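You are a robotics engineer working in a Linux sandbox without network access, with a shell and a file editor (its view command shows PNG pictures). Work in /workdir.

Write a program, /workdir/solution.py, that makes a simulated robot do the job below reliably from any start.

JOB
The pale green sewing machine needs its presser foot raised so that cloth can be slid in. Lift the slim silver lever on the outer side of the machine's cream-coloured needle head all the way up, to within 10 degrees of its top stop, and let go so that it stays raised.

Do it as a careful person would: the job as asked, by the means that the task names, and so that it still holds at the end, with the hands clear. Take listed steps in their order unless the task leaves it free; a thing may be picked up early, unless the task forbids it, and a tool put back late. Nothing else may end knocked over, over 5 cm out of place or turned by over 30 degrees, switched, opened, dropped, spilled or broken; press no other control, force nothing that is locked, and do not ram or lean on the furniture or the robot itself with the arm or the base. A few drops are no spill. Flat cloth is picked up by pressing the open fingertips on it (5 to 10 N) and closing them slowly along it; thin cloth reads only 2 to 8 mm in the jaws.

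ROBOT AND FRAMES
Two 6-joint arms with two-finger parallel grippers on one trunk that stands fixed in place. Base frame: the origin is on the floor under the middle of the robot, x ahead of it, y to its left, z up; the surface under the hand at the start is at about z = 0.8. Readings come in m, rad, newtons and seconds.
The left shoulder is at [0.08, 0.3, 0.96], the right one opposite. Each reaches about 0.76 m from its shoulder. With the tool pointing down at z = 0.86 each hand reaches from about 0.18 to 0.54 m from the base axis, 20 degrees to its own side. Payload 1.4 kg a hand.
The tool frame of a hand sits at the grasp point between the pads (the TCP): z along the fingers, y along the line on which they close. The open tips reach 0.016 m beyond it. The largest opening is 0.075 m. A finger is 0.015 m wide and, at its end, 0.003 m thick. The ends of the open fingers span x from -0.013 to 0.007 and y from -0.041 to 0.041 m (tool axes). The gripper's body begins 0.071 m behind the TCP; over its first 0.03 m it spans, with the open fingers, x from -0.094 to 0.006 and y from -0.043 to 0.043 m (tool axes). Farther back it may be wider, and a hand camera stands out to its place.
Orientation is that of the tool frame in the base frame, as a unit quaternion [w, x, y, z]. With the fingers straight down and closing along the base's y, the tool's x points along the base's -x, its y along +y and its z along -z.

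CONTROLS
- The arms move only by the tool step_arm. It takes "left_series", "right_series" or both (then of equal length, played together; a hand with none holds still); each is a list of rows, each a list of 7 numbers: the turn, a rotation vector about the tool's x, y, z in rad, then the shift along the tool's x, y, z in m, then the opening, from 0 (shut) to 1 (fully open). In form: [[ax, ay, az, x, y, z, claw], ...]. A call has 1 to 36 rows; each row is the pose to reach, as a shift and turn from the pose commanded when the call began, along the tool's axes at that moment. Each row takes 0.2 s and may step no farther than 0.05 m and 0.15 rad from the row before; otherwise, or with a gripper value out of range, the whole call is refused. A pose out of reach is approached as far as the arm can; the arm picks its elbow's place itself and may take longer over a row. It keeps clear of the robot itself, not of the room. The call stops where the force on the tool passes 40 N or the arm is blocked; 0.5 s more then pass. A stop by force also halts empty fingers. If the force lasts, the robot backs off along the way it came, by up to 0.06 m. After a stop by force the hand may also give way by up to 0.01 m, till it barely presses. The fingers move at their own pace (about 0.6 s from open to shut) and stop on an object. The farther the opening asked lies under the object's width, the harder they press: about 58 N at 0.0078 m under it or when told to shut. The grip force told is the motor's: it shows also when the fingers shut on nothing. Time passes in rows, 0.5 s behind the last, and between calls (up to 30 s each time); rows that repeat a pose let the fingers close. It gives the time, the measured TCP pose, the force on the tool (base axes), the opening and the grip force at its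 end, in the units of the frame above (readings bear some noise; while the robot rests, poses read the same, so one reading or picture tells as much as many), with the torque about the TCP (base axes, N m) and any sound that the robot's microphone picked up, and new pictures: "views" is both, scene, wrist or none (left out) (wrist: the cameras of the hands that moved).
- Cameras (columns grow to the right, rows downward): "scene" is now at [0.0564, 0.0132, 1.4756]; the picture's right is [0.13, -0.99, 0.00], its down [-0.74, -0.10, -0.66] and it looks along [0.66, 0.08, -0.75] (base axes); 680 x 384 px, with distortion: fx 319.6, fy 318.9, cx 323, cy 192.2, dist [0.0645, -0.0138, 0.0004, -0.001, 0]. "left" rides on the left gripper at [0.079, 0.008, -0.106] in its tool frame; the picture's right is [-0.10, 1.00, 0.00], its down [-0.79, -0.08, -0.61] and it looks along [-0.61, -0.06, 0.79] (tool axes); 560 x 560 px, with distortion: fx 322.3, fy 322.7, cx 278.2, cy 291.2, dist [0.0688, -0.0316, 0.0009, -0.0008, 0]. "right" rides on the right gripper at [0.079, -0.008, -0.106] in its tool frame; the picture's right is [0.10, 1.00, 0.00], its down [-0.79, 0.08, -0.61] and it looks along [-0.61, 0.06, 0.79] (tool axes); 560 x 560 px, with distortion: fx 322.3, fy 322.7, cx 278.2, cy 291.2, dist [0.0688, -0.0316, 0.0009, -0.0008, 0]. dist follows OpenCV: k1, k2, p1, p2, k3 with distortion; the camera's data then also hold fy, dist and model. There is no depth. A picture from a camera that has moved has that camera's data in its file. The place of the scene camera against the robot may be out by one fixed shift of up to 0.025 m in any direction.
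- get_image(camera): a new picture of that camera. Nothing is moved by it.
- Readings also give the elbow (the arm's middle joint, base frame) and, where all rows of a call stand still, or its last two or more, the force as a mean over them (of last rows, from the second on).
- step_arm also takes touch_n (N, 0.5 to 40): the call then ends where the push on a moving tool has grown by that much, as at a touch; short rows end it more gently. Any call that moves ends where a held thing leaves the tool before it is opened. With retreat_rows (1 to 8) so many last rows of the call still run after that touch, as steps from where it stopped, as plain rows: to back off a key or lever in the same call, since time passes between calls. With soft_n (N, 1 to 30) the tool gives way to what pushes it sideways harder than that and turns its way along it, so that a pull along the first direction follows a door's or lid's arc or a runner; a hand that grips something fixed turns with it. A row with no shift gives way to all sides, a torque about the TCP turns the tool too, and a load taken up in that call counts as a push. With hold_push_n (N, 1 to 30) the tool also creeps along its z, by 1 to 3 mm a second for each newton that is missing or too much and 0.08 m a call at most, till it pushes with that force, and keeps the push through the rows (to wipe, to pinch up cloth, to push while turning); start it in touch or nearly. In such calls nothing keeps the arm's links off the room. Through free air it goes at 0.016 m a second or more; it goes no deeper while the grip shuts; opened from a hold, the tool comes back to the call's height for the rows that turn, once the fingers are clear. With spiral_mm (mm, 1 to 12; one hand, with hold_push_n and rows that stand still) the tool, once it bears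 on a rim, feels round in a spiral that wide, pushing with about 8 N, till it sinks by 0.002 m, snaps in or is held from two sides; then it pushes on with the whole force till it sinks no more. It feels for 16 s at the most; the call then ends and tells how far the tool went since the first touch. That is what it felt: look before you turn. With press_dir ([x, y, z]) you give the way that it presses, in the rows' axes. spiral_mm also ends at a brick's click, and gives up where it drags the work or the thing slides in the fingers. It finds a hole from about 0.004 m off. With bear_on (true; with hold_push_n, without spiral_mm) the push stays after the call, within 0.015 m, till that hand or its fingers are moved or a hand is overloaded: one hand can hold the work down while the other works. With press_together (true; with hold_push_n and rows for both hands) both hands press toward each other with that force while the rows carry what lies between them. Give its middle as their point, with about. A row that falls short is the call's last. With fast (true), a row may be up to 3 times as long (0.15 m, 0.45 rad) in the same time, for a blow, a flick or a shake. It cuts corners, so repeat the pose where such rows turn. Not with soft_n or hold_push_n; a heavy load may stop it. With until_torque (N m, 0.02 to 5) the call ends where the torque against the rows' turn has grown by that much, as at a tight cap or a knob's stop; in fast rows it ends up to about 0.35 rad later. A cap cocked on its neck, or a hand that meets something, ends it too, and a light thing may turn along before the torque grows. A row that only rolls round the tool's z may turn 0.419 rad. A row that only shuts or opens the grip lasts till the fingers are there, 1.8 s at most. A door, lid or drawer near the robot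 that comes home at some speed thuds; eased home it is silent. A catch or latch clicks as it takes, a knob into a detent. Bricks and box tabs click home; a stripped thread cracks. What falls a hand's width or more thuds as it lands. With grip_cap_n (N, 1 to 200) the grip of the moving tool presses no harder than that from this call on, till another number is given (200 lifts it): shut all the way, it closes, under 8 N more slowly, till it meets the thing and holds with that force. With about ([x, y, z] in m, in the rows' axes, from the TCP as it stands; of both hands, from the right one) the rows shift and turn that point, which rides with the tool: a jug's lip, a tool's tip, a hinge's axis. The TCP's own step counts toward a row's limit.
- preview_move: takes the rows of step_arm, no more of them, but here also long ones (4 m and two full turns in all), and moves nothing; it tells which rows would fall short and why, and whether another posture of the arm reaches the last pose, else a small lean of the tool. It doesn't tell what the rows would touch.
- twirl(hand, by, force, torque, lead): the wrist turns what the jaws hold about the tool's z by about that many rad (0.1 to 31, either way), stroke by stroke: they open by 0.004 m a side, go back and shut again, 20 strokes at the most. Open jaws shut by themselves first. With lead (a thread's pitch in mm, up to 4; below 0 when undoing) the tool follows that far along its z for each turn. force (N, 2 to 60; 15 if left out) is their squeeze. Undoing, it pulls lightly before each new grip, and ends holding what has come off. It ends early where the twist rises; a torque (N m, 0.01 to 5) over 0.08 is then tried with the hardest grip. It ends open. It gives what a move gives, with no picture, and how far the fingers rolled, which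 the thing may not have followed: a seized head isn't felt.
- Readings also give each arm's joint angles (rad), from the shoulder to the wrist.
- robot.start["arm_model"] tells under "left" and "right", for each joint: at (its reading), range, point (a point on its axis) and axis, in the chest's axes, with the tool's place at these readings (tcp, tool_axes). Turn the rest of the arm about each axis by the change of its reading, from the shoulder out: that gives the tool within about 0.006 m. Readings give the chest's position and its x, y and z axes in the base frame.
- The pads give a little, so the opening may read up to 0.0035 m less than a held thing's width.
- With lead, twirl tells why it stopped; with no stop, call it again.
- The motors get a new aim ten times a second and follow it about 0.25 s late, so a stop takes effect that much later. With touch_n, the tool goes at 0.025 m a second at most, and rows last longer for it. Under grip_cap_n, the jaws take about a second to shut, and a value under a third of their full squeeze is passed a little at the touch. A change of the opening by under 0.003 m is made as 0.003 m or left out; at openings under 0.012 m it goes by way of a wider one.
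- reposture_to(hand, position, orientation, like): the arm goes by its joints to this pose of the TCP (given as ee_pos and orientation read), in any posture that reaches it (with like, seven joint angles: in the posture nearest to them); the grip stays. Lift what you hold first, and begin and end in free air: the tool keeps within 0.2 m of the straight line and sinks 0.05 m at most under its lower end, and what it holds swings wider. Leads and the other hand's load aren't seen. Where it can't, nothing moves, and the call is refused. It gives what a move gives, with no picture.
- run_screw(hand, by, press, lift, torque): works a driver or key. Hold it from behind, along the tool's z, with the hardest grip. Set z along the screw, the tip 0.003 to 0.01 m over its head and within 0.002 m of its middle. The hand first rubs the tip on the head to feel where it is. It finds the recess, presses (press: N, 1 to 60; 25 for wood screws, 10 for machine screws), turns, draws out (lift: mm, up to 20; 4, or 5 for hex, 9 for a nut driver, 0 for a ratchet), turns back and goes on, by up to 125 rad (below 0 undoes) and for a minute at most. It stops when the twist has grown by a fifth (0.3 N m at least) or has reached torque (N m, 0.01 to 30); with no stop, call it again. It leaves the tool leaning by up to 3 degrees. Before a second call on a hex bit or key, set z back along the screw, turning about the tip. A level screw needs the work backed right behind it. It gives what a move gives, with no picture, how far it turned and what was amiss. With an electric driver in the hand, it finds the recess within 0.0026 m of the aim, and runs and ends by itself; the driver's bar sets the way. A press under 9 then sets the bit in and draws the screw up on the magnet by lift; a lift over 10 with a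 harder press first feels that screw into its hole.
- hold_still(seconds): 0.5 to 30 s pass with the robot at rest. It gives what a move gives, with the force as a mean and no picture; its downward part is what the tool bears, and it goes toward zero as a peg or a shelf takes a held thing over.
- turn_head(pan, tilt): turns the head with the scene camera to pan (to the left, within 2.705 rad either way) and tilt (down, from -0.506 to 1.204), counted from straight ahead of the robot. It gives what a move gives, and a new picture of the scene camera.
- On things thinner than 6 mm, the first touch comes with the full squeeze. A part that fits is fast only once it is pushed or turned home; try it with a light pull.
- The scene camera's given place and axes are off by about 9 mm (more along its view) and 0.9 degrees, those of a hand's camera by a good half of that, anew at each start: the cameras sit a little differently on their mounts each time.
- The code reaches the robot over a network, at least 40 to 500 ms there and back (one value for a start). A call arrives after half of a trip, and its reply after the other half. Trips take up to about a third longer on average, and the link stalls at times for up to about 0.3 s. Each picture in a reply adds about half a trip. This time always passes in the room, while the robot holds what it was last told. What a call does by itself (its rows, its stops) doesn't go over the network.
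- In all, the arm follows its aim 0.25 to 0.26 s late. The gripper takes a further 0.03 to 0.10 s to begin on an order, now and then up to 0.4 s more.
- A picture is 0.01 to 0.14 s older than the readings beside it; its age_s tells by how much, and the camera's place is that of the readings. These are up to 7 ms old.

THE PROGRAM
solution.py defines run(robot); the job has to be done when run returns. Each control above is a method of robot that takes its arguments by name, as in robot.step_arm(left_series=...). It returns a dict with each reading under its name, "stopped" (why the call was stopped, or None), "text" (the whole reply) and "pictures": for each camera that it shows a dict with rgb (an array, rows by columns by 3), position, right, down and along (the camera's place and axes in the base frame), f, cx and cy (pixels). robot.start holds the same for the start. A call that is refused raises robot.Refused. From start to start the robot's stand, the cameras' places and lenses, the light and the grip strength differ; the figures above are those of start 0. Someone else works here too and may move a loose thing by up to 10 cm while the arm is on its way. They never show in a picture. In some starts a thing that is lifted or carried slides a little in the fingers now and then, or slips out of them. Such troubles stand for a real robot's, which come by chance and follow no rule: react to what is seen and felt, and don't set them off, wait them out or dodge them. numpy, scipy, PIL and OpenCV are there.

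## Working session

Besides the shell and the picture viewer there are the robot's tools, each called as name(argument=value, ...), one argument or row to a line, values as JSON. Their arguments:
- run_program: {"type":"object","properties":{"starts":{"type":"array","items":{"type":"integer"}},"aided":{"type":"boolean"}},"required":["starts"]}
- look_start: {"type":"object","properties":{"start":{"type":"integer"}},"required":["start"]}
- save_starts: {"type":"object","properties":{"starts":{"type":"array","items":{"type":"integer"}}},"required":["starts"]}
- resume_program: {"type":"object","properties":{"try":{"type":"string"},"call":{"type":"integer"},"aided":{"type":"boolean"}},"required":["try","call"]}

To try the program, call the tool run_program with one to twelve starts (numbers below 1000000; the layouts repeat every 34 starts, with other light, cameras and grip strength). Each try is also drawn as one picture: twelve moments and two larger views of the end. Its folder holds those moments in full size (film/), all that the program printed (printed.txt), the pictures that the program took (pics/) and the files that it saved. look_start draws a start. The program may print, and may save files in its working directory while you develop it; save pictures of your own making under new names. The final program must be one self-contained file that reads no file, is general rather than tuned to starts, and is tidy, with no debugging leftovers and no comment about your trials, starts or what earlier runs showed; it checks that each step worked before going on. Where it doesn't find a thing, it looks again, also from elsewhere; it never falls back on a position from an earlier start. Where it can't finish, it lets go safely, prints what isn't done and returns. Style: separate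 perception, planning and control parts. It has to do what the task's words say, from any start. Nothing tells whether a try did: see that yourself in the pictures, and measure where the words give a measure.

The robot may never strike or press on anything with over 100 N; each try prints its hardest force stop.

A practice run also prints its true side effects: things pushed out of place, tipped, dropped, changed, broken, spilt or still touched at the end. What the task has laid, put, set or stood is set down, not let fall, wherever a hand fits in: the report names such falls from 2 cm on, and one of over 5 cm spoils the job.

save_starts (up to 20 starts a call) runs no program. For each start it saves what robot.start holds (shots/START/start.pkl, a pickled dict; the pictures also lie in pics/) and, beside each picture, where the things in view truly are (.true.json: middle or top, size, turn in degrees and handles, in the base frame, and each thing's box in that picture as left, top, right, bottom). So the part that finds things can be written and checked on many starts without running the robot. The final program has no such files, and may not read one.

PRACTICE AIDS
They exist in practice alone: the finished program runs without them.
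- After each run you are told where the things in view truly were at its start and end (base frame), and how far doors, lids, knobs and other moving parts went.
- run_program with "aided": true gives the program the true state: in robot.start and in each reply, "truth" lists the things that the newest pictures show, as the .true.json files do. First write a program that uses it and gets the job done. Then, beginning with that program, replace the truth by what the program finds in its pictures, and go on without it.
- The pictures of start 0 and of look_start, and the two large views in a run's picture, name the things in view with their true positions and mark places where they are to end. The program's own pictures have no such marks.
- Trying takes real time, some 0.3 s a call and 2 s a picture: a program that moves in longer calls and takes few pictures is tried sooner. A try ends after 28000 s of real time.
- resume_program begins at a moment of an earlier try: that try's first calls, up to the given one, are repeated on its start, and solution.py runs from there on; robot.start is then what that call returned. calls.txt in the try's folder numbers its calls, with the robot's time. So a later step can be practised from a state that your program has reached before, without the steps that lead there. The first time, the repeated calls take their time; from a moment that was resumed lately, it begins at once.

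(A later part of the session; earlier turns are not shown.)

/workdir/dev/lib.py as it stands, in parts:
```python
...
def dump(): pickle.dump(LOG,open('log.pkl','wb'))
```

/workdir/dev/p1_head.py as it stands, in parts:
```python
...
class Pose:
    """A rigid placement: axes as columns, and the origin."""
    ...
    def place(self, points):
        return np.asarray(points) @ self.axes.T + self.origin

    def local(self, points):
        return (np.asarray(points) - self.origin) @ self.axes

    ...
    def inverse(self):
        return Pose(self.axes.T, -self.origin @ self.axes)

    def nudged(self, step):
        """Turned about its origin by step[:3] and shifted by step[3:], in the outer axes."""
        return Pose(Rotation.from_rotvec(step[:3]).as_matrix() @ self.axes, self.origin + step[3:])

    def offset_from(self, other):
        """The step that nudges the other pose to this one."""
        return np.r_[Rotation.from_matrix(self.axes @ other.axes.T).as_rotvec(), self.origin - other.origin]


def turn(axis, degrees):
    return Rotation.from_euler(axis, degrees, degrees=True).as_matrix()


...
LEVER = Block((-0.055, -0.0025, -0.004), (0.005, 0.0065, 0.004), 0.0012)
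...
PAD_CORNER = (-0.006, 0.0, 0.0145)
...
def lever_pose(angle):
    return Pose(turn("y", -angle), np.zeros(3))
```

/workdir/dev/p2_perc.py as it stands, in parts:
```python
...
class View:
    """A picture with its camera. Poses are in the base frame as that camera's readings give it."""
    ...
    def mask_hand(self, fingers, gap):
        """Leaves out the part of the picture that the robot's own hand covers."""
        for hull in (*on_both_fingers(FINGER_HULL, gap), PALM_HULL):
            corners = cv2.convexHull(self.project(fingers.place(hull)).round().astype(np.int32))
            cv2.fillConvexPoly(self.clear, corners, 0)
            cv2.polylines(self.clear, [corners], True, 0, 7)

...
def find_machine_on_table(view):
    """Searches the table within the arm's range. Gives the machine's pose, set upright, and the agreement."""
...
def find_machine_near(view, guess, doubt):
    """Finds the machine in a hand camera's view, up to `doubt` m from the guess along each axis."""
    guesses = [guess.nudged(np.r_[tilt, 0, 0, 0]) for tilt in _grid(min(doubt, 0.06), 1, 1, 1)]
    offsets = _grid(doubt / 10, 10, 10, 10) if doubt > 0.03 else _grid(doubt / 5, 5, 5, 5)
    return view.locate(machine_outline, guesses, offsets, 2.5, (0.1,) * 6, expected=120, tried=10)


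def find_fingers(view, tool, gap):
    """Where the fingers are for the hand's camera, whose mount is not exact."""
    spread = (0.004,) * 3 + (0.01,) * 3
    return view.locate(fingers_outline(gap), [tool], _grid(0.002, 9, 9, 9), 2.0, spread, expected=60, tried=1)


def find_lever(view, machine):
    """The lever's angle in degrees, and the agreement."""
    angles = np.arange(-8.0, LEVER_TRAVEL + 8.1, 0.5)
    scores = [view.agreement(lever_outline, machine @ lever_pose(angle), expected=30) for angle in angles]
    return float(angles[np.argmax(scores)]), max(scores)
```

```bash
cd /workdir; cat dev/p2_perc.py
```

```text
# ---------------------------------------------------------------- perception

class View:
    """A picture with its camera. Poses are in the base frame as that camera's readings give it."""

    def __init__(self, picture):
        axes = np.array([picture["right"], picture["down"], picture["along"]]).T
        self.camera = Pose(Rotation.from_matrix(axes).as_matrix(), np.array(picture["position"], float))
        self.focal = (float(picture["f"]), float(picture.get("fy", picture["f"])))
        self.centre = (float(picture["cx"]), float(picture["cy"]))
        self.distortion = [float(k) for k in picture.get("dist", np.zeros(5))]
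        rgb = np.asarray(picture["rgb"], np.float32)
        self.tones = cv2.GaussianBlur(np.log(rgb + 0.25 * rgb.mean() + 1.0), (0, 0), 0.7)
        self.clear = np.pad(np.ones(np.subtract(rgb.shape[:2], 8), np.uint8), 4)

    def project(self, points):
        return self._through_lens(*np.moveaxis(self.camera.local(points), -1, 0))

    def _through_lens(self, x, y, z):
        z = np.maximum(z, 0.005)
        x, y = x / z, y / z
        k1, k2, p1, p2, k3 = self.distortion
        r2 = np.minimum(x * x + y * y, 2.0)
        radial = 1 + r2 * (k1 + r2 * (k2 + r2 * k3)) + 2 * (p1 * y + p2 * x)
        return np.stack([(x * radial + p2 * r2) * self.focal[0] + self.centre[0],
                         (y * radial + p1 * r2) * self.focal[1] + self.centre[1]], axis=-1)

    def mask_hand(self, fingers, gap):
        """Leaves out the part of the picture that the robot's own hand covers."""
        for hull in (*on_both_fingers(FINGER_HULL, gap), PALM_HULL):
            corners = cv2.convexHull(self.project(fingers.place(hull)).round().astype(np.int32))
            cv2.fillConvexPoly(self.clear, corners, 0)
            cv2.polylines(self.clear, [corners], True, 0, 7)

    def shows(self, pixels):
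        columns, rows = np.clip(pixels.round(), 0, np.subtract(self.clear.shape[::-1], 1)).astype(int).T
        return self.clear[rows, columns] > 0

    def trace(self, outline, pose, spacing=4.0):
        """The outline's points in the clear part of the picture: in its own frame, in pixels, and their normals."""
        points, directions = outline(pose.local(self.camera.origin), spacing / self.focal[0])
        pixels = self.project(pose.place(points))
        tangents = self.project(pose.place(points + 1e-4 * directions)) - pixels
        shown = self.shows(pixels)
        return points[shown], pixels[shown], _across(unit(tangents[shown]))

    def edge_field(self, blur):
        """Each pixel's edge as (cos, sin) of twice its normal's angle, of length 1 where it is distinct."""
        dx, dy = (cv2.Sobel(self.tones, cv2.CV_32F, *order, scale=1 / 8) for order in ((1, 0), (0, 1)))
        xx, yy, xy = (cv2.GaussianBlur((a * b).sum(2), (0, 0), blur) for a, b in ((dx, dx), (dy, dy), (dx, dy)))
        weight = self.clear / (xx + yy + 0.04 ** 2 / (1 + blur))
        return (np.dstack([xx - yy, 2 * xy]) * weight[..., None]).astype(np.float32)

    def best_offset(self, field, outline, pose, offsets):
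        """Tries the outline at each offset from the pose; gives the best score and its pose."""
        points, _, normals = self.trace(outline, pose, 8.0)
        if len(points) < 12:
            return 0.0, pose
        seen = self.camera.local(pose.place(points)).astype(np.float32)
        shifts = (offsets @ self.camera.axes).astype(np.float32)
        found = _pick(field, self._through_lens(*(shifts.T[:, :, None] + seen.T[:, None, :])))
        doubled = np.c_[normals[:, 0] ** 2 - normals[:, 1] ** 2, 2 * normals[:, 0] * normals[:, 1]]
        scores = np.tensordot(found, doubled.astype(np.float32), 2) / (len(points) + 10)
        return scores.max(), Pose(pose.axes, pose.origin + offsets[scores.argmax()])

    def nearest_edges(self, pixels, normals, reach):
        """How far along each normal the most telling edge lies, and how distinct it is, from 0 to 1."""
        steps = np.arange(-reach - 0.5, reach + 0.51, 0.25)
        line = pixels[:, None] + steps[:, None] * normals[:, None]
        strips = np.array([_pick(self.tones, line + k * _across(normals)[:, None], cv2.INTER_CUBIC) for k in (-2, 0, 2)])
        slopes = strips[:, :, 4:] - strips[:, :, :-4]
        contrast = np.linalg.norm(slopes.mean(0), axis=2)
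        unevenness = np.linalg.norm(strips[2] - strips[0], axis=2)[:, 2:-2] / 2
        peaks = (contrast >= np.roll(contrast, 1, 1)) & (contrast >= np.roll(contrast, -1, 1))
        peaks[:, [0, -1]] = False
        trust = peaks * contrast ** 2 / (contrast ** 2 + unevenness ** 2 + 0.04 ** 2)
        best = (trust * np.sqrt(contrast) * np.exp(-(steps[2:-2] / reach) ** 2)).argmax(1)
        return steps[2:-2][best], trust[np.arange(len(best)), best]

    def agreement(self, outline, pose, expected):
        """The share of the outline that lies on edges. It counts as having `expected` points at least."""
        _, pixels, normals = self.trace(outline, pose)
        if len(pixels) == 0:
            return 0.0
        gaps, trust = self.nearest_edges(pixels, normals, 3)
        return float((trust / (1 + (gaps / 1.3) ** 4)).sum() / max(len(pixels), expected))

    def refine(self, outline, pose, prior, spread, reaches):
        """Fits the pose to the edges, held softly to the prior by its spread (three rad, three m)."""
        stiffness = np.diag(np.asarray(spread) ** -2.0)
        for reach in reaches:
            points, pixels, normals = self.trace(outline, pose)
            if len(points) < 12:
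                break
            gaps, trust = self.nearest_edges(pixels, normals, reach)
            slopes = np.stack([((self.project(pose.nudged(1e-5 * e).place(points)) - pixels) * normals).sum(1) / 1e-5
                               for e in np.eye(6)], axis=1)
            step = np.zeros(6)
            for _ in range(5):
                weights = trust / (1 + ((slopes @ step - gaps) / (0.4 * reach)) ** 2) / reach
                step = np.linalg.solve(slopes.T @ (slopes * weights[:, None]) + stiffness,
                                       slopes.T @ (gaps * weights) - stiffness @ pose.offset_from(prior))
            pose = pose.nudged(step)
        return pose

    def locate(self, outline, guesses, offsets, blur, spread, expected, tried):
        """The best fit of the outline around any of the guessed poses, with its agreement."""
        field = self.edge_field(blur)
        ranked = sorted(((*self.best_offset(field, outline, guess, offsets), guess) for guess in guesses),
                        key=lambda entry: -entry[0])
        fits = [self.refine(outline, shifted, guess, spread, (10, 8, 6, 4, 3, 3, 2, 2))
                for _, shifted, guess in ranked[:tried]]
        return max(((fit, self.agreement(outline, fit, expected)) for fit in fits), key=lambda entry: entry[1])


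def _pick(image, pixels, method=cv2.INTER_LINEAR):
    return cv2.remap(image, pixels.astype(np.float32), None, method, borderMode=cv2.BORDER_REPLICATE)


def _across(directions):
    return np.c_[directions[:, 1], -directions[:, 0]]


def _grid(step, *counts):
    """Points `step` apart, from -count to +count steps along each axis."""
    return step * np.array(list(itertools.product(*(range(-n, n + 1) for n in counts))), float)


def find_machine_on_table(view):
    """Searches the table within the arm's range. Gives the machine's pose, set upright, and the agreement."""
    middle = np.array([0.7, -0.1, TABLE_Z - BED.low[2]])
    guesses = [Pose(turn("z", yaw), middle + cell) for cell in _grid(0.11, 2, 4, 0) for yaw in range(-24, 25, 6)]
    spread = (0.015, 0.015, 0.1, 0.1, 0.1, 0.015)
    pose, score = view.locate(machine_outline, guesses, _grid(0.01, 5, 5, 1), 1.0, spread, expected=100, tried=12)
    yaw = np.degrees(np.arctan2(pose.axes[1, 0], pose.axes[0, 0]))
    return Pose(turn("z", yaw), pose.origin), score


def find_machine_near(view, guess, doubt):
    """Finds the machine in a hand camera's view, up to `doubt` m from the guess along each axis."""
    guesses = [guess.nudged(np.r_[tilt, 0, 0, 0]) for tilt in _grid(min(doubt, 0.06), 1, 1, 1)]
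    offsets = _grid(doubt / 10, 10, 10, 10) if doubt > 0.03 else _grid(doubt / 5, 5, 5, 5)
    return view.locate(machine_outline, guesses, offsets, 2.5, (0.1,) * 6, expected=120, tried=10)


def find_fingers(view, tool, gap):
    """Where the fingers are for the hand's camera, whose mount is not exact."""
    spread = (0.004,) * 3 + (0.01,) * 3
    return view.locate(fingers_outline(gap), [tool], _grid(0.002, 9, 9, 9), 2.0, spread, expected=60, tried=1)


def find_lever(view, machine):
    """The lever's angle in degrees, and the agreement."""
    angles = np.arange(-8.0, LEVER_TRAVEL + 8.1, 0.5)
    scores = [view.agreement(lever_outline, machine @ lever_pose(angle), expected=30) for angle in angles]
    return float(angles[np.argmax(scores)]), max(scores)
```

```bash
cd /workdir; cat dev/e2.py; cat dev/showlog.py; cat dev/kin.py
```

```text
import pickle
np.set_printoptions(precision=4,suppress=True,linewidth=200)
LOG=[]
def attitude(yaw,lean=0):
    return turn('x',-lean)@turn('z',yaw)@np.array([[0,0,1.],[1,0,0],[0,1,0]])
def pad_at(point,yaw=-42,lean=3):
    axes=attitude(yaw,lean)
    return Pose(axes,np.array(point)-axes@(np.array(PAD_CORNER)-[0,.0375,0]))
def lever_end(a): return lever_pose(a).place([LEVER.low[0],0,LEVER.low[2]])
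class Hand:
    def __init__(s,robot):
        s.robot=robot; s.reply=robot.start; s.aim=s.tool; s.mount=None
    @property
    def tool(s):
        w,x,y,z=s.reply['right_orientation']
        return Pose(Rotation.from_quat([x,y,z,w]).as_matrix(),np.array(s.reply['right_ee_pos']))
    def move(s,targets,step=.03,comp=False,**kw):
        if comp:
            off=s.aim.origin-s.tool.origin
            targets=[Pose(t.axes,t.origin+off) for t in targets]
        rows=[]; last=s.aim
        for t in targets:
            d=t.offset_from(last); n=int(np.ceil(max(np.linalg.norm(d[:3])/.12,np.linalg.norm(d[3:])/step,1e-6)))
            for k in range(1,n+1):
                r=s.aim.inverse()@last.nudged(d*k/n)
                rows.append([*Rotation.from_matrix(r.axes).as_rotvec().tolist(),*r.origin.tolist(),1.0])
            last=t
        s.reply=s.robot.step_arm(right_series=rows,**kw); s.aim=last
        print('  move',len(rows),'err',s.tool.origin-s.aim.origin,np.degrees(s.tool.offset_from(s.aim)[:3]).round(1),'F',s.reply['right_contact_force'],s.reply['stopped'],'t',s.reply['time_s'],[l for l in s.reply['text'].split('\n') if 'sound' in l or 'click' in l or 'short' in l], s.reply['right_joint angles'])
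        if s.reply['stopped']: s.aim=s.tool
def run(robot):
    h=Hand(robot)
    m,sc=find_machine_on_table(View(robot.start['pictures']['scene'])); print('scene',m.origin,sc)
    f,fs=find_fingers(View(robot.start['pictures']['right']),h.tool,.075); mount=h.tool.inverse()@f; inv=mount.inverse(); print('fingers',mount.origin,fs)
    LOG.append(('start',robot.start,None,mount.axes,mount.origin))
    def look(tag,doubt):
        nonlocal m
        v=View(h.reply['pictures']['right']); v.mask_hand(h.tool@mount,.075)
        g=m; m,sc=find_machine_near(v,m,doubt); a,ls=find_lever(v,m)
        tr=[t['now'] for t in h.reply.get('truth',[]) if 'lever' in t['name']]
        pad=m.local((h.tool@mount).place(np.array(PAD_CORNER)-[0,.0375,0]))
        print(tag,'machine',m.origin,np.degrees(Rotation.from_matrix(m.axes).as_rotvec()).round(1),round(sc,2),'lever',a,round(ls,2),tr,'PAD',pad*1000)
        LOG.append((tag,h.reply,(g.axes,g.origin),m.axes,m.origin))
    h.move([Pose(h.tool.axes,np.array([.38,-.2,1.0]))])
    h.move([m@Pose(attitude(-10),np.array([-.21,.06,0]))@inv],views='wrist'); look('survey',.06)
    h.move([m@pad_at([-.06,.05,-.06])@inv],views='wrist'); look('watch',.02)
    e=lever_end(60)
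    h.move([m@pad_at(e+[.017,.015,-.008])@inv],step=.015,views='wrist'); look('stage',.012)
    h.move([m@pad_at(e+[.017,-.003,-.008])@inv],step=.005,comp=True,views='wrist'); look('insert',.012)
    off=h.aim.origin-h.tool.origin
    def arc(angles,extra=0): return [Pose(np.eye(3),off)@m@pad_at(lever_end(a)+[.010,-.003,extra])@inv for a in angles]
    h.move(arc(range(60,39,-4)),step=.005,views='wrist'); look('l40',.012)
    h.move(arc(range(36,19,-4)),step=.005,views='wrist'); look('l20',.012)
    h.move(arc(range(16,-1,-4)),step=.005,views='wrist'); look('l0',.012)
    h.move(arc([0],.004),step=.005,views='wrist'); look('l+4',.012)
    h.move(arc([0],.008),step=.005,views='wrist'); look('l+8',.012)
    h.move([m@pad_at(lever_end(0)+[.01,-.002,-.012])@inv,m@pad_at([-.06,.05,-.04])@inv],step=.01,views='wrist'); look('after',.02)
    h.reply=robot.hold_still(seconds=3); h.reply=robot.get_image(camera='right'); print(h.reply.keys())
    pickle.dump(LOG,open('log.pkl','wb'))
import sys
from tperc import *
ims=[]
for d in sys.argv[1:]:
    L=pickle.load(open(f'/workdir/runs/{d}/log.pkl','rb'))
    for tag,r,g,A,o in L[1:]:
        p=r['pictures']['right']; v=View(p); m=Pose(A,o)
        im=draw(p,v,[(machine_outline,m,(0,0,255))])[60:420,:480].copy()
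        cv2.putText(im,tag,(5,20),0,.7,(0,255,255),2); ims.append(im)
grid(ims,4,'/workdir/pics/z.png')
import numpy as np, pickle
from scipy.spatial.transform import Rotation as Rot
from scipy.optimize import least_squares
d=pickle.load(open('/workdir/shots/0/start.pkl','rb'))
AM=d['arm_model']; CH=np.array([0,0,0.9601])
def fk(hand,q,allp=False):
    m=AM[hand]; R=np.eye(3); t=np.zeros(3); pts=[]
    for i in range(7):
        a=np.array(m['axis'][i]); p=np.array(m['point'][i])
        pts.append(R@p+t+CH)
        if np.linalg.norm(a)<.5: continue
        Ri=Rot.from_rotvec(a/np.linalg.norm(a)*(q[i]-m['at'][i])).as_matrix()
        t=t+R@(p-Ri@p); R=R@Ri
    T=R@np.array(m['tool_axes']).T
    if allp: return R@np.array(m['tcp'])+t+CH,T,pts
    return R@np.array(m['tcp'])+t+CH,T
def ik(hand,p,R,q0=None):
    m=AM[hand]; idx=[0,1,3,4,5,6]
    lo=np.array(m['range'])[idx,0]; hi=np.array(m['range'])[idx,1]
    best=None
    for s in ([q0] if q0 is not None else [m['at'],[0,1,0,1,-.5,1.57,0],[0,.6,0,1.6,-.6,1.57,1.5],[0,.6,0,1.6,-.6,1.57,-1.5]]):
        def f(x):
            q=np.zeros(7); q[idx]=x
            pp,RR=fk(hand,q)
            return np.r_[pp-p,0.2*Rot.from_matrix(RR@R.T).as_rotvec()]
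        r=least_squares(f,np.clip(np.array(s,float)[idx],lo+1e-3,hi-1e-3),bounds=(lo,hi))
        if best is None or r.cost<best.cost-1e-9: best=r
    q=np.zeros(7); q[idx]=best.x
    return q,np.sqrt(2*best.cost)
def ori(yaw,pitch,roll):
    # tool z: yaw to the left of +x, pitch down; roll 0: tool x down
    base=np.array([[0,0,-1],[0,1,0],[1,0,0]],float).T
    return Rot.from_euler('ZY',[yaw,pitch],degrees=True).as_matrix()@base@Rot.from_euler('z',roll,degrees=True).as_matrix()
if __name__=='__main__':
    np.set_printoptions(precision=2,suppress=True)
    print(ori(0,90,0))
    for hand in ['right','left']:
      for yaw in [0,-15,-30,-45,-60]:
        for pitch in [0,20]:
          for roll in [0,90,-90]:
            o=[]
            for P in [(0.675,-.135,.95),(0.725,-.135,.95),(0.725,-.085,.95),(0.70,-.135,1.0)]:
                q,e=ik(hand,np.array(P),ori(yaw,pitch,roll)); o.append(e*1000)
                if P==(0.725,-.135,.95): qq=q
            print(hand,yaw,pitch,roll,np.round(o),qq)
```

```bash
cd /workdir; cat runs/004_start0/printed.txt; echo; cat runs/004_start1/printed.txt; ls runs/004_start0 runs/004_start0/film; python3 -c "
import pickle
d=pickle.load(open('shots/0/start.pkl','rb'));print(d['arm_model']['right'])"
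```

```text
scene [ 0.6873 -0.1391  1.015 ] 0.5344488541422364
fingers [-0.0051 -0.0033  0.0009] 0.9195711231057665
  move 6 err [-0.0007 -0.0024 -0.0006] [0.  0.  0.2] F [-4.3, -2.2, -3.6] None t 2.9 [] [0.267, 0.426, 0.0, 1.229, 1.494, 1.574, 0.253]
  move 19 err [-0.001  -0.0027 -0.002 ] [-0.3  0.3 -0. ] F [-3.8, -4.3, 2.5] None t 7.5 [] [0.716, 0.278, 0.0, 2.423, -1.121, 2.475, 1.569]
survey machine [ 0.6974 -0.1457  0.9825] [1.6 1.3 0.6] 0.71 lever 62.5 0.6 [60.0] PAD [-206.6631   59.167   -13.2668]
  move 6 err [-0.0028  0.0043  0.0053] [ 0.3 -0.3  0.4] F [-7.5, -5.5, 2.4] None t 11.1 [] [0.634, 0.942, 0.0, 1.471, -0.841, 2.923, 1.548]
watch machine [ 0.6937 -0.1497  0.9912] [ 1.3 -0.1  0.7] 0.6 lever 63.5 0.5 [60.0] PAD [-59.9848  58.982  -61.9502]
  move 5 err [-0.0026  0.      0.006 ] [ 0.4 -0.3 -0.3] F [-5.5, -1.9, 0.8] None t 13.6 [] [0.515, 1.014, 0.0, 1.323, -0.831, 2.815, 1.496]
stage machine [ 0.6965 -0.1477  0.9913] [0.9 0.3 0.6] 0.81 lever 59.0 0.93 [60.0] PAD [-11.9534  13.7356 -51.7851]
  move 4 err [-0.0011  0.0024  0.0101] [ 0.4 -0.7 -0.2] F [1.5, 0.7, 1.8] None t 15.8 [] [0.487, 1.019, 0.0, 1.33, -0.85, 2.784, 1.485]
insert machine [ 0.6959 -0.1469  0.9892] [-0.1 -0.2 -0.4] 0.83 lever 59.5 0.66 [60.0] PAD [ -5.035   -0.2046 -51.464 ]
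  move 7 err [ 0.0032 -0.0002 -0.0136] [-0.5  1.   0.5] F [5.4, 1.9, -3.3] None t 18.6 [] [0.499, 0.983, 0.0, 1.461, -0.965, 2.801, 1.426]
l40 machine [ 0.6917 -0.1461  0.9932] [ 1.8 -0.6  1.3] 0.61 lever 65.5 0.48 [60.0] PAD [-22.2766  -8.1957 -65.6792]
  move 7 err [ 0.0029 -0.0016 -0.0332] [-2.9  4.3  0.7] F [7.7, 2.7, -5.4] None t 21.4 [] [0.503, 0.885, 0.0, 1.588, -0.895, 2.773, 1.482]
l20 machine [ 0.6935 -0.1464  0.9932] [1.5 0.1 0.6] 0.63 lever 60.5 0.87 [60.0] PAD [-40.5144 -10.1097 -65.458 ]
  move 5 err [-0.0003 -0.0024 -0.0509] [-4.6  7.5 -0.3] F [2.6, 2.0, -6.7] None t 23.8 [] [0.513, 0.848, 0.0, 1.585, -0.773, 2.815, 1.489]
l0 machine [ 0.6934 -0.1468  0.9941] [ 1.5 -0.   0.5] 0.63 lever 60.0 0.88 [60.0] PAD [-49.4143 -12.2248 -64.0224]
  move 1 err [-0.001  -0.0022 -0.0546] [-5.   8.3 -0.4] F [3.2, 2.7, -10.3] None t 25.4 [] [0.513, 0.841, 0.0, 1.585, -0.754, 2.819, 1.485]
l+4 machine [ 0.694  -0.1478  0.9946] [1.5 0.  0.4] 0.63 lever 60.0 0.89 [60.0] PAD [-51.4976 -11.7842 -63.3194]
  move 1 err [-0.0021 -0.0013 -0.059 ] [-5.6  9.1 -0.5] F [2.1, 1.6, -7.7] None t 27.0 [] [0.515, 0.834, 0.0, 1.585, -0.731, 2.819, 1.484]
l+8 machine [ 0.6936 -0.1476  0.9947] [ 1.6 -0.1  0.4] 0.62 lever 60.0 0.88 [60.0] PAD [-52.1984 -12.5011 -62.9524]
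  move 8 err [ 0.0002 -0.001   0.0038] [-0.1  0.2  0. ] F [-8.3, -7.4, 2.3] None t 30.0 [] [0.623, 0.887, 0.0, 1.484, -0.873, 2.92, 1.477]
after machine [ 0.6954 -0.1436  0.9913] [0.9 0.2 0.8] 0.68 lever 60.0 0.92 [60.0] PAD [-61.3174  45.8803 -32.4226]
dict_keys(['stopped', 'text', 'taken', 'truth', 'pictures'])

scene [ 0.7188 -0.1286  0.9823] 0.6542053780218908
fingers [ 0.0038 -0.0038 -0.0031] 0.9123558638636962
  move 6 err [-0.0009 -0.0006 -0.0015] [0.2 0.  0.2] F [-2.6, -0.2, -2.0] None t 2.8 [] [0.271, 0.419, 0.0, 1.243, 1.482, 1.573, 0.257]
  move 19 err [-0.0016 -0.0018 -0.0001] [-0.6  0.3 -0. ] F [-2.8, -4.3, 2.0] None t 7.2 [] [0.658, 0.452, 0.0, 2.328, -1.196, 2.421, 1.569]
survey machine [ 0.7373 -0.1331  0.994 ] [-3.7  0.5  0.3] 0.72 lever 63.0 0.63 [60.0] PAD [-215.8749   59.9909  -47.3423]
  move 6 err [-0.0022  0.0027  0.0063] [ 0.2 -0.5  0.7] F [-8.4, -6.4, 3.0] None t 10.5 [] [0.593, 1.119, 0.0, 1.218, -1.042, 2.871, 1.218]
watch machine [ 0.7395 -0.1376  0.9938] [-2.9  2.4  0.2] 0.67 lever 62.0 0.59 [60.0] PAD [-62.1129  56.1131 -55.9628]
  move 5 err [-0.0032  0.0009  0.0063] [ 0.1 -0.5 -0.1] F [-8.3, -4.6, 1.0] None t 12.8 [] [0.483, 1.187, 0.0, 0.979, -0.712, 2.787, 1.365]
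stage machine [ 0.7393 -0.1353  0.9944] [-3.2  2.4  0.2] 0.65 lever 60.0 0.9 [60.0] PAD [ -9.9106  13.7262 -52.029 ]
  move 4 err [-0.0011  0.0017  0.0038] [-0.   0.  -0.3] F [-0.9, -1.1, 1.3] None t 14.8 [] [0.456, 1.185, 0.0, 1.005, -0.724, 2.761, 1.365]
insert machine [ 0.739  -0.1359  0.9949] [-2.9  2.4  0.4] 0.66 lever 61.0 0.72 [60.0] PAD [ -4.5965  -1.8028 -60.3908]
  move 8 err [ 0.0032 -0.0007 -0.0232] [-1.6  2.6  0.5] F [12.4, 5.3, -4.2] None t 17.6 [] [0.464, 1.073, 0.0, 1.206, -0.757, 2.752, 1.368]
l40 machine [ 0.7349 -0.1337  0.9962] [-1.9  2.3  2.5] 0.61 lever 67.0 0.38 [60.0] PAD [-22.2696  -7.5689 -66.328 ]
  move 6 err [ 0.0034 -0.0021 -0.0398] [-2.8  5.1  0.7] F [9.9, 2.9, -5.8] None t 20.1 [] [0.468, 0.977, 0.0, 1.34, -0.714, 2.717, 1.415]
l20 machine [ 0.7366 -0.1339  0.9948] [-2.6  1.8  0.7] 0.63 lever 67.0 0.52 [60.0] PAD [-39.822   -7.5986 -64.4157]
  move 5 err [-0.0011 -0.0013 -0.0292] [-2.6  4.4  0.1] F [1.6, 0.1, -2.5] None t 22.3 [] [0.487, 0.942, 0.0, 1.325, -0.723, 2.777, 1.367]
l0 machine [ 0.737  -0.1365  0.9953] [-2.6  1.9  0.6] 0.64 lever 65.5 0.51 [60.0] PAD [-47.3051  -3.7053 -37.3957]
  move 2 err [-0.0004  0.0002 -0.0241] [-1.8  3.   0.1] F [-0.7, -0.4, -3.1] None t 23.8 [] [0.485, 0.935, 0.0, 1.314, -0.733, 2.777, 1.367]
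l+4 machine [ 0.7396 -0.1386  0.993 ] [-2.8  2.8  0.1] 0.62 lever 58.5 0.67 [60.0] PAD [-47.777   -2.791  -26.2685]
  move 1 err [-0.0022  0.0017 -0.0241] [-2.1  3.1  0.2] F [-5.1, -0.8, -2.3] None t 25.2 [] [0.485, 0.937, 0.0, 1.286, -0.684, 2.784, 1.368]
l+8 machine [ 0.7395 -0.1396  0.9926] [-2.9  2.8  0. ] 0.61 lever 58.5 0.67 [60.0] PAD [-46.8088  -2.0554 -23.3572]
  move 8 err [-0.0011 -0.0026  0.0031] [ 0.1 -0.1  0.2] F [-7.0, -6.8, 2.4] None t 27.9 [] [0.576, 1.025, 0.0, 1.234, -0.803, 2.876, 1.351]
after machine [ 0.7378 -0.135   0.9929] [-2.7  2.4  0.6] 0.67 lever 65.5 0.52 [60.0] PAD [-59.1717  43.2285 -37.2118]
dict_keys(['stopped', 'text', 'taken', 'truth', 'pictures'])
runs/004_start0:
calls.txt
film
film.png
log.pkl
pics
printed.txt
solution.py

runs/004_start0/film:
00_0s.png
01_7s.png
02_7s.png
03_14s.png
04_14s.png
05_19s.png
06_19s.png
07_24s.png
08_24s.png
09_30s.png
10_30s.png
11_35s.png
{'at': [0.00506, 0.4681, 0.0, 1.63031, 1.04912, 1.5783, -0.00541], 'range': [[-2.58309, 3.01942], [-1.53589, 2.05949], [0.0, 0.0], [0.03491, 3.05433], [-1.53589, 1.53589], [0.03491, 3.10669], [-2.05949, 2.05949]], 'point': [[0.06, -0.3, -0.0409], [0.08, -0.2999, 0.0], [0.08, -0.2999, 0.0], [0.1991, -0.2993, 0.2356], [0.441, -0.2981, 0.1641], [0.4801, -0.2979, 0.0899], [0.4404, -0.2984, 0.0548]], 'axis': [[0.0, 0.0, 1.0], [-0.005, 1.0, 0.0], [0.0, 0.0, 0.0], [-0.005, 1.0, 0.0], [-0.005, 1.0, 0.0], [-1.0, -0.005, 0.0059], [-0.0058, -0.0076, -1.0]], 'slides': [False, False, False, False, False, False, False], 'tcp': [0.3956, -0.2998, -0.0759], 'tool_axes': [[-0.9999, -0.0104, 0.0059], [-0.0104, 0.9999, -0.0075], [-0.0058, -0.0076, -1.0]]}
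```

View /workdir/pics/z.png

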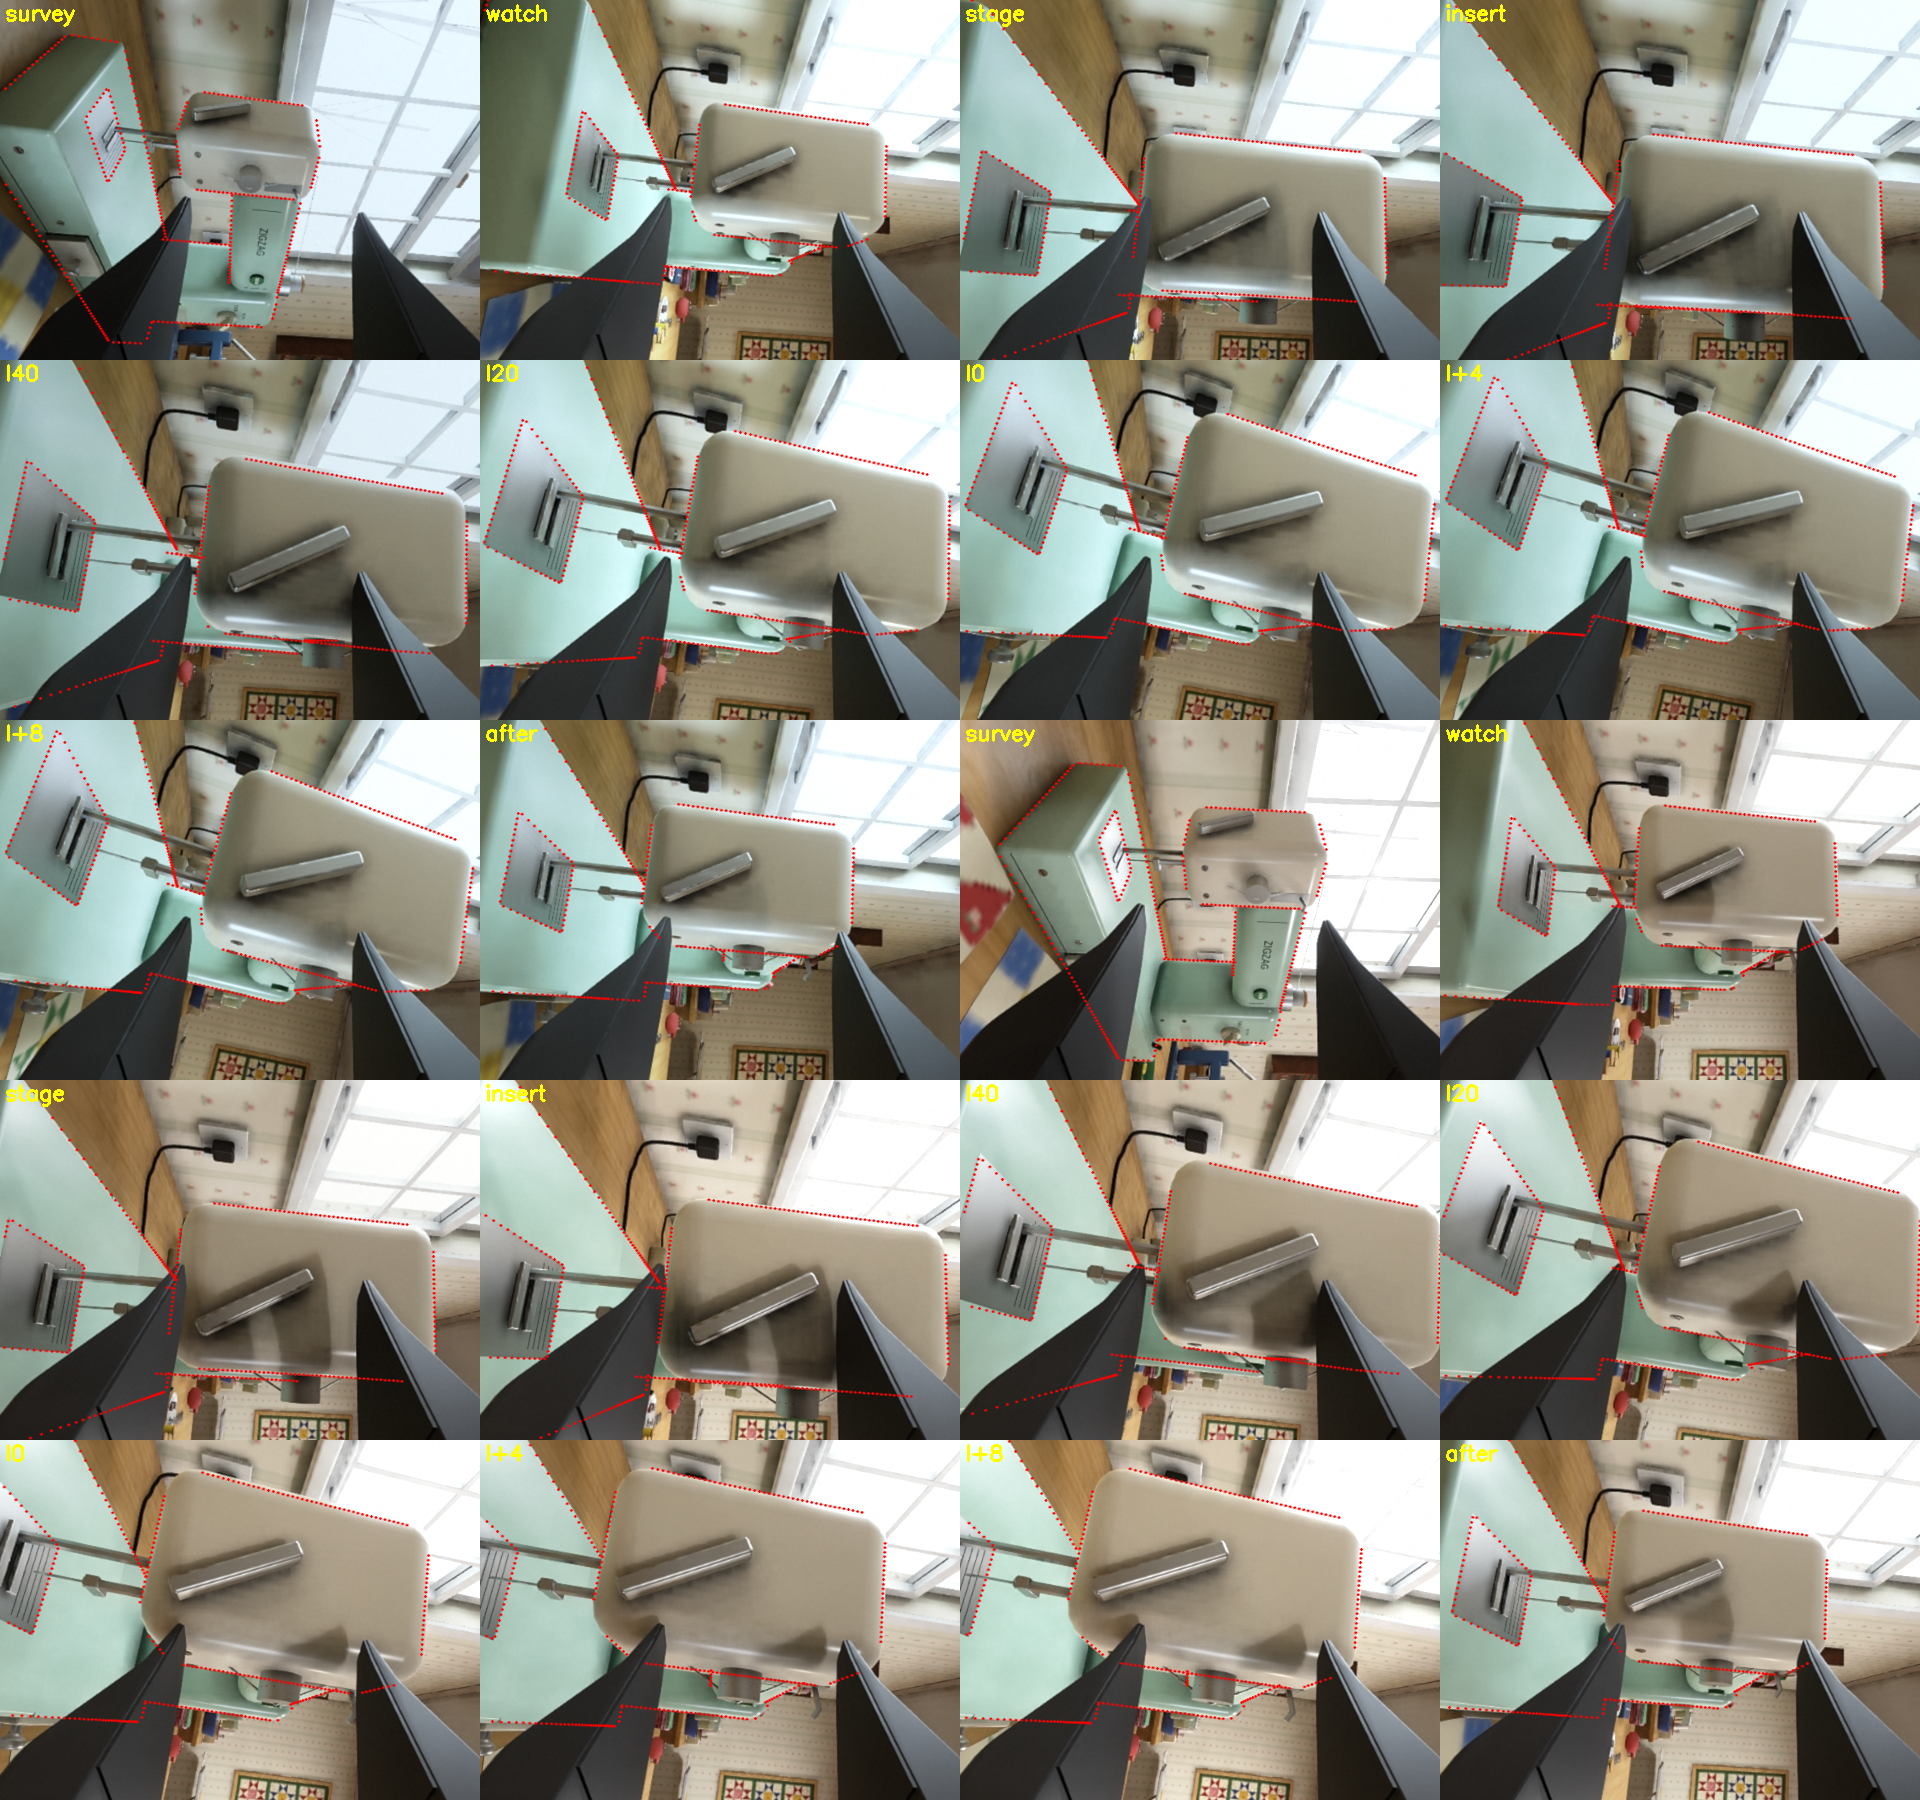

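```bash
cd /workdir/dev; cat > e3.py <<'EOF'
import pickle
np.set_printoptions(precision=1,suppress=True,linewidth=200)
LOG=[]
PAD=np.array(PAD_CORNER)-[0,.0375,0]
def attitude(yaw,lean=0):
    return turn('x',-lean)@turn('z',yaw)@np.array([[0,0,1.],[1,0,0],[0,1,0]])
def pad_at(point,yaw=-42,lean=-1):
    axes=attitude(yaw,lean)
    return Pose(axes,np.array(point)-axes@PAD)
def lever_end(a): return lever_pose(a).place([LEVER.low[0],0,LEVER.low[2]])
def angle_at(h):
    A=np.arange(-10,61,.5); return float(np.interp(-h,[-lever_end(a)[2] for a in A],A))
class Hand:
    def __init__(s,robot):
        s.robot=robot; s.reply=robot.start; s.aim=s.tool; s.mount=None
    @property
    def tool(s):
        w,x,y,z=s.reply['right_orientation']
        return Pose(Rotation.from_quat([x,y,z,w]).as_matrix(),np.array(s.reply['right_ee_pos']))
    def move(s,targets,step=.03,**kw):
        rows=[]; last=s.aim
        for t in targets:
            d=t.offset_from(last); n=int(np.ceil(max(np.linalg.norm(d[:3])/.12,np.linalg.norm(d[3:])/step,1e-6)))
            for k in range(1,n+1):
                r=s.aim.inverse()@last.nudged(d*k/n)
                rows.append([*Rotation.from_matrix(r.axes).as_rotvec().tolist(),*r.origin.tolist(),1.0])
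            last=t
        s.reply=s.robot.step_arm(right_series=rows,**kw); s.aim=last
        if s.reply['stopped']: print('STOP',s.reply['text']); s.aim=s.tool
    def servo(s,target,**kw):
        s.move([s.aim.nudged(target.offset_from(s.tool))],step=.006,**kw)
def run(robot):
    h=Hand(robot)
    m,sc=find_machine_on_table(View(robot.start['pictures']['scene'])); print('scene',m.origin*1000,sc)
    f,fs=find_fingers(View(robot.start['pictures']['right']),h.tool,.075); mount=h.tool.inverse()@f; inv=mount.inverse(); print('fingers',mount.origin*1000,fs)
    LOG.append(('start',robot.start,None,mount.axes,mount.origin))
    def pad(): return m.local((h.tool@mount).place(PAD))
    def say(tag):
        d=h.aim.offset_from(h.tool)
        rot=np.degrees((m.inverse()@h.tool@mount).offset_from(pad_at([0,0,0]))[:3])
        print(f'{tag:7s} pad',pad()*1000,'rot',rot,'lead',d[3:]*1000,np.degrees(d[:3]),'F',h.reply['right_contact_force'],[l for l in h.reply['text'].split('\n') if 'sound' in l or 'click' in l or 'short' in l])
    def look(tag,doubt):
        nonlocal m
        v=View(h.reply['pictures']['right']); v.mask_hand(h.tool@mount,.075)
        g=m; m,sc=find_machine_near(v,m,doubt); a,ls=find_lever(v,m)
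        tr=[t['now'] for t in h.reply.get('truth',[]) if 'lever' in t['name']]
        print('     LOOK',tag,round(sc,2),'lever',a,round(ls,2),'TRUE',tr,'PAD',pad()*1000)
        LOG.append((tag,h.reply,(g.axes,g.origin),m.axes,m.origin))
        return tr[0] if tr else a
    h.move([Pose(h.tool.axes,np.array([.38,-.2,1.0]))])
    h.move([m@Pose(attitude(-10),np.array([-.21,.06,0]))@inv],views='wrist'); look('survey',.06)
    h.move([m@pad_at([-.06,.05,-.06])@inv],views='wrist'); look('watch',.02)
    OV=.022; x0=lever_end(60)[0]+OV; z0=-.056
    h.move([m@pad_at([x0,.018,z0])@inv],step=.015,views='wrist'); say('stage'); look('stage',.012)
    for y in (.014,.012,.012,.008,.004,0,-.003):
        h.servo(m@pad_at([x0,y,z0])@inv,views='wrist' if y<-.002 else 'none'); say('in')
    look('insert',.012)
    for k in range(30):
        z=pad()[2]
        h.servo(m@pad_at([lever_end(angle_at(z+.003))[0]+OV,-.003,z+.008])@inv,views='wrist' if k%2 else 'none'); say('up')
        if k%2 and look('u%d'%k,.012)<1: break
        if np.linalg.norm(h.aim.origin-h.tool.origin)>.13: break
    here=h.tool
    h.move([here.nudged(np.r_[0,0,0,0,0,-.015])],step=.01,views='wrist'); say('rel'); look('rel',.012)
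    h.move([m@pad_at([-.04,.03,-.03])@inv],step=.01,views='wrist'); look('after',.02)
    pickle.dump(LOG,open('log.pkl','wb'))
EOF
cat p1_head.py p2_perc.py e3.py > ../solution.py
```

```text
(no output)
```

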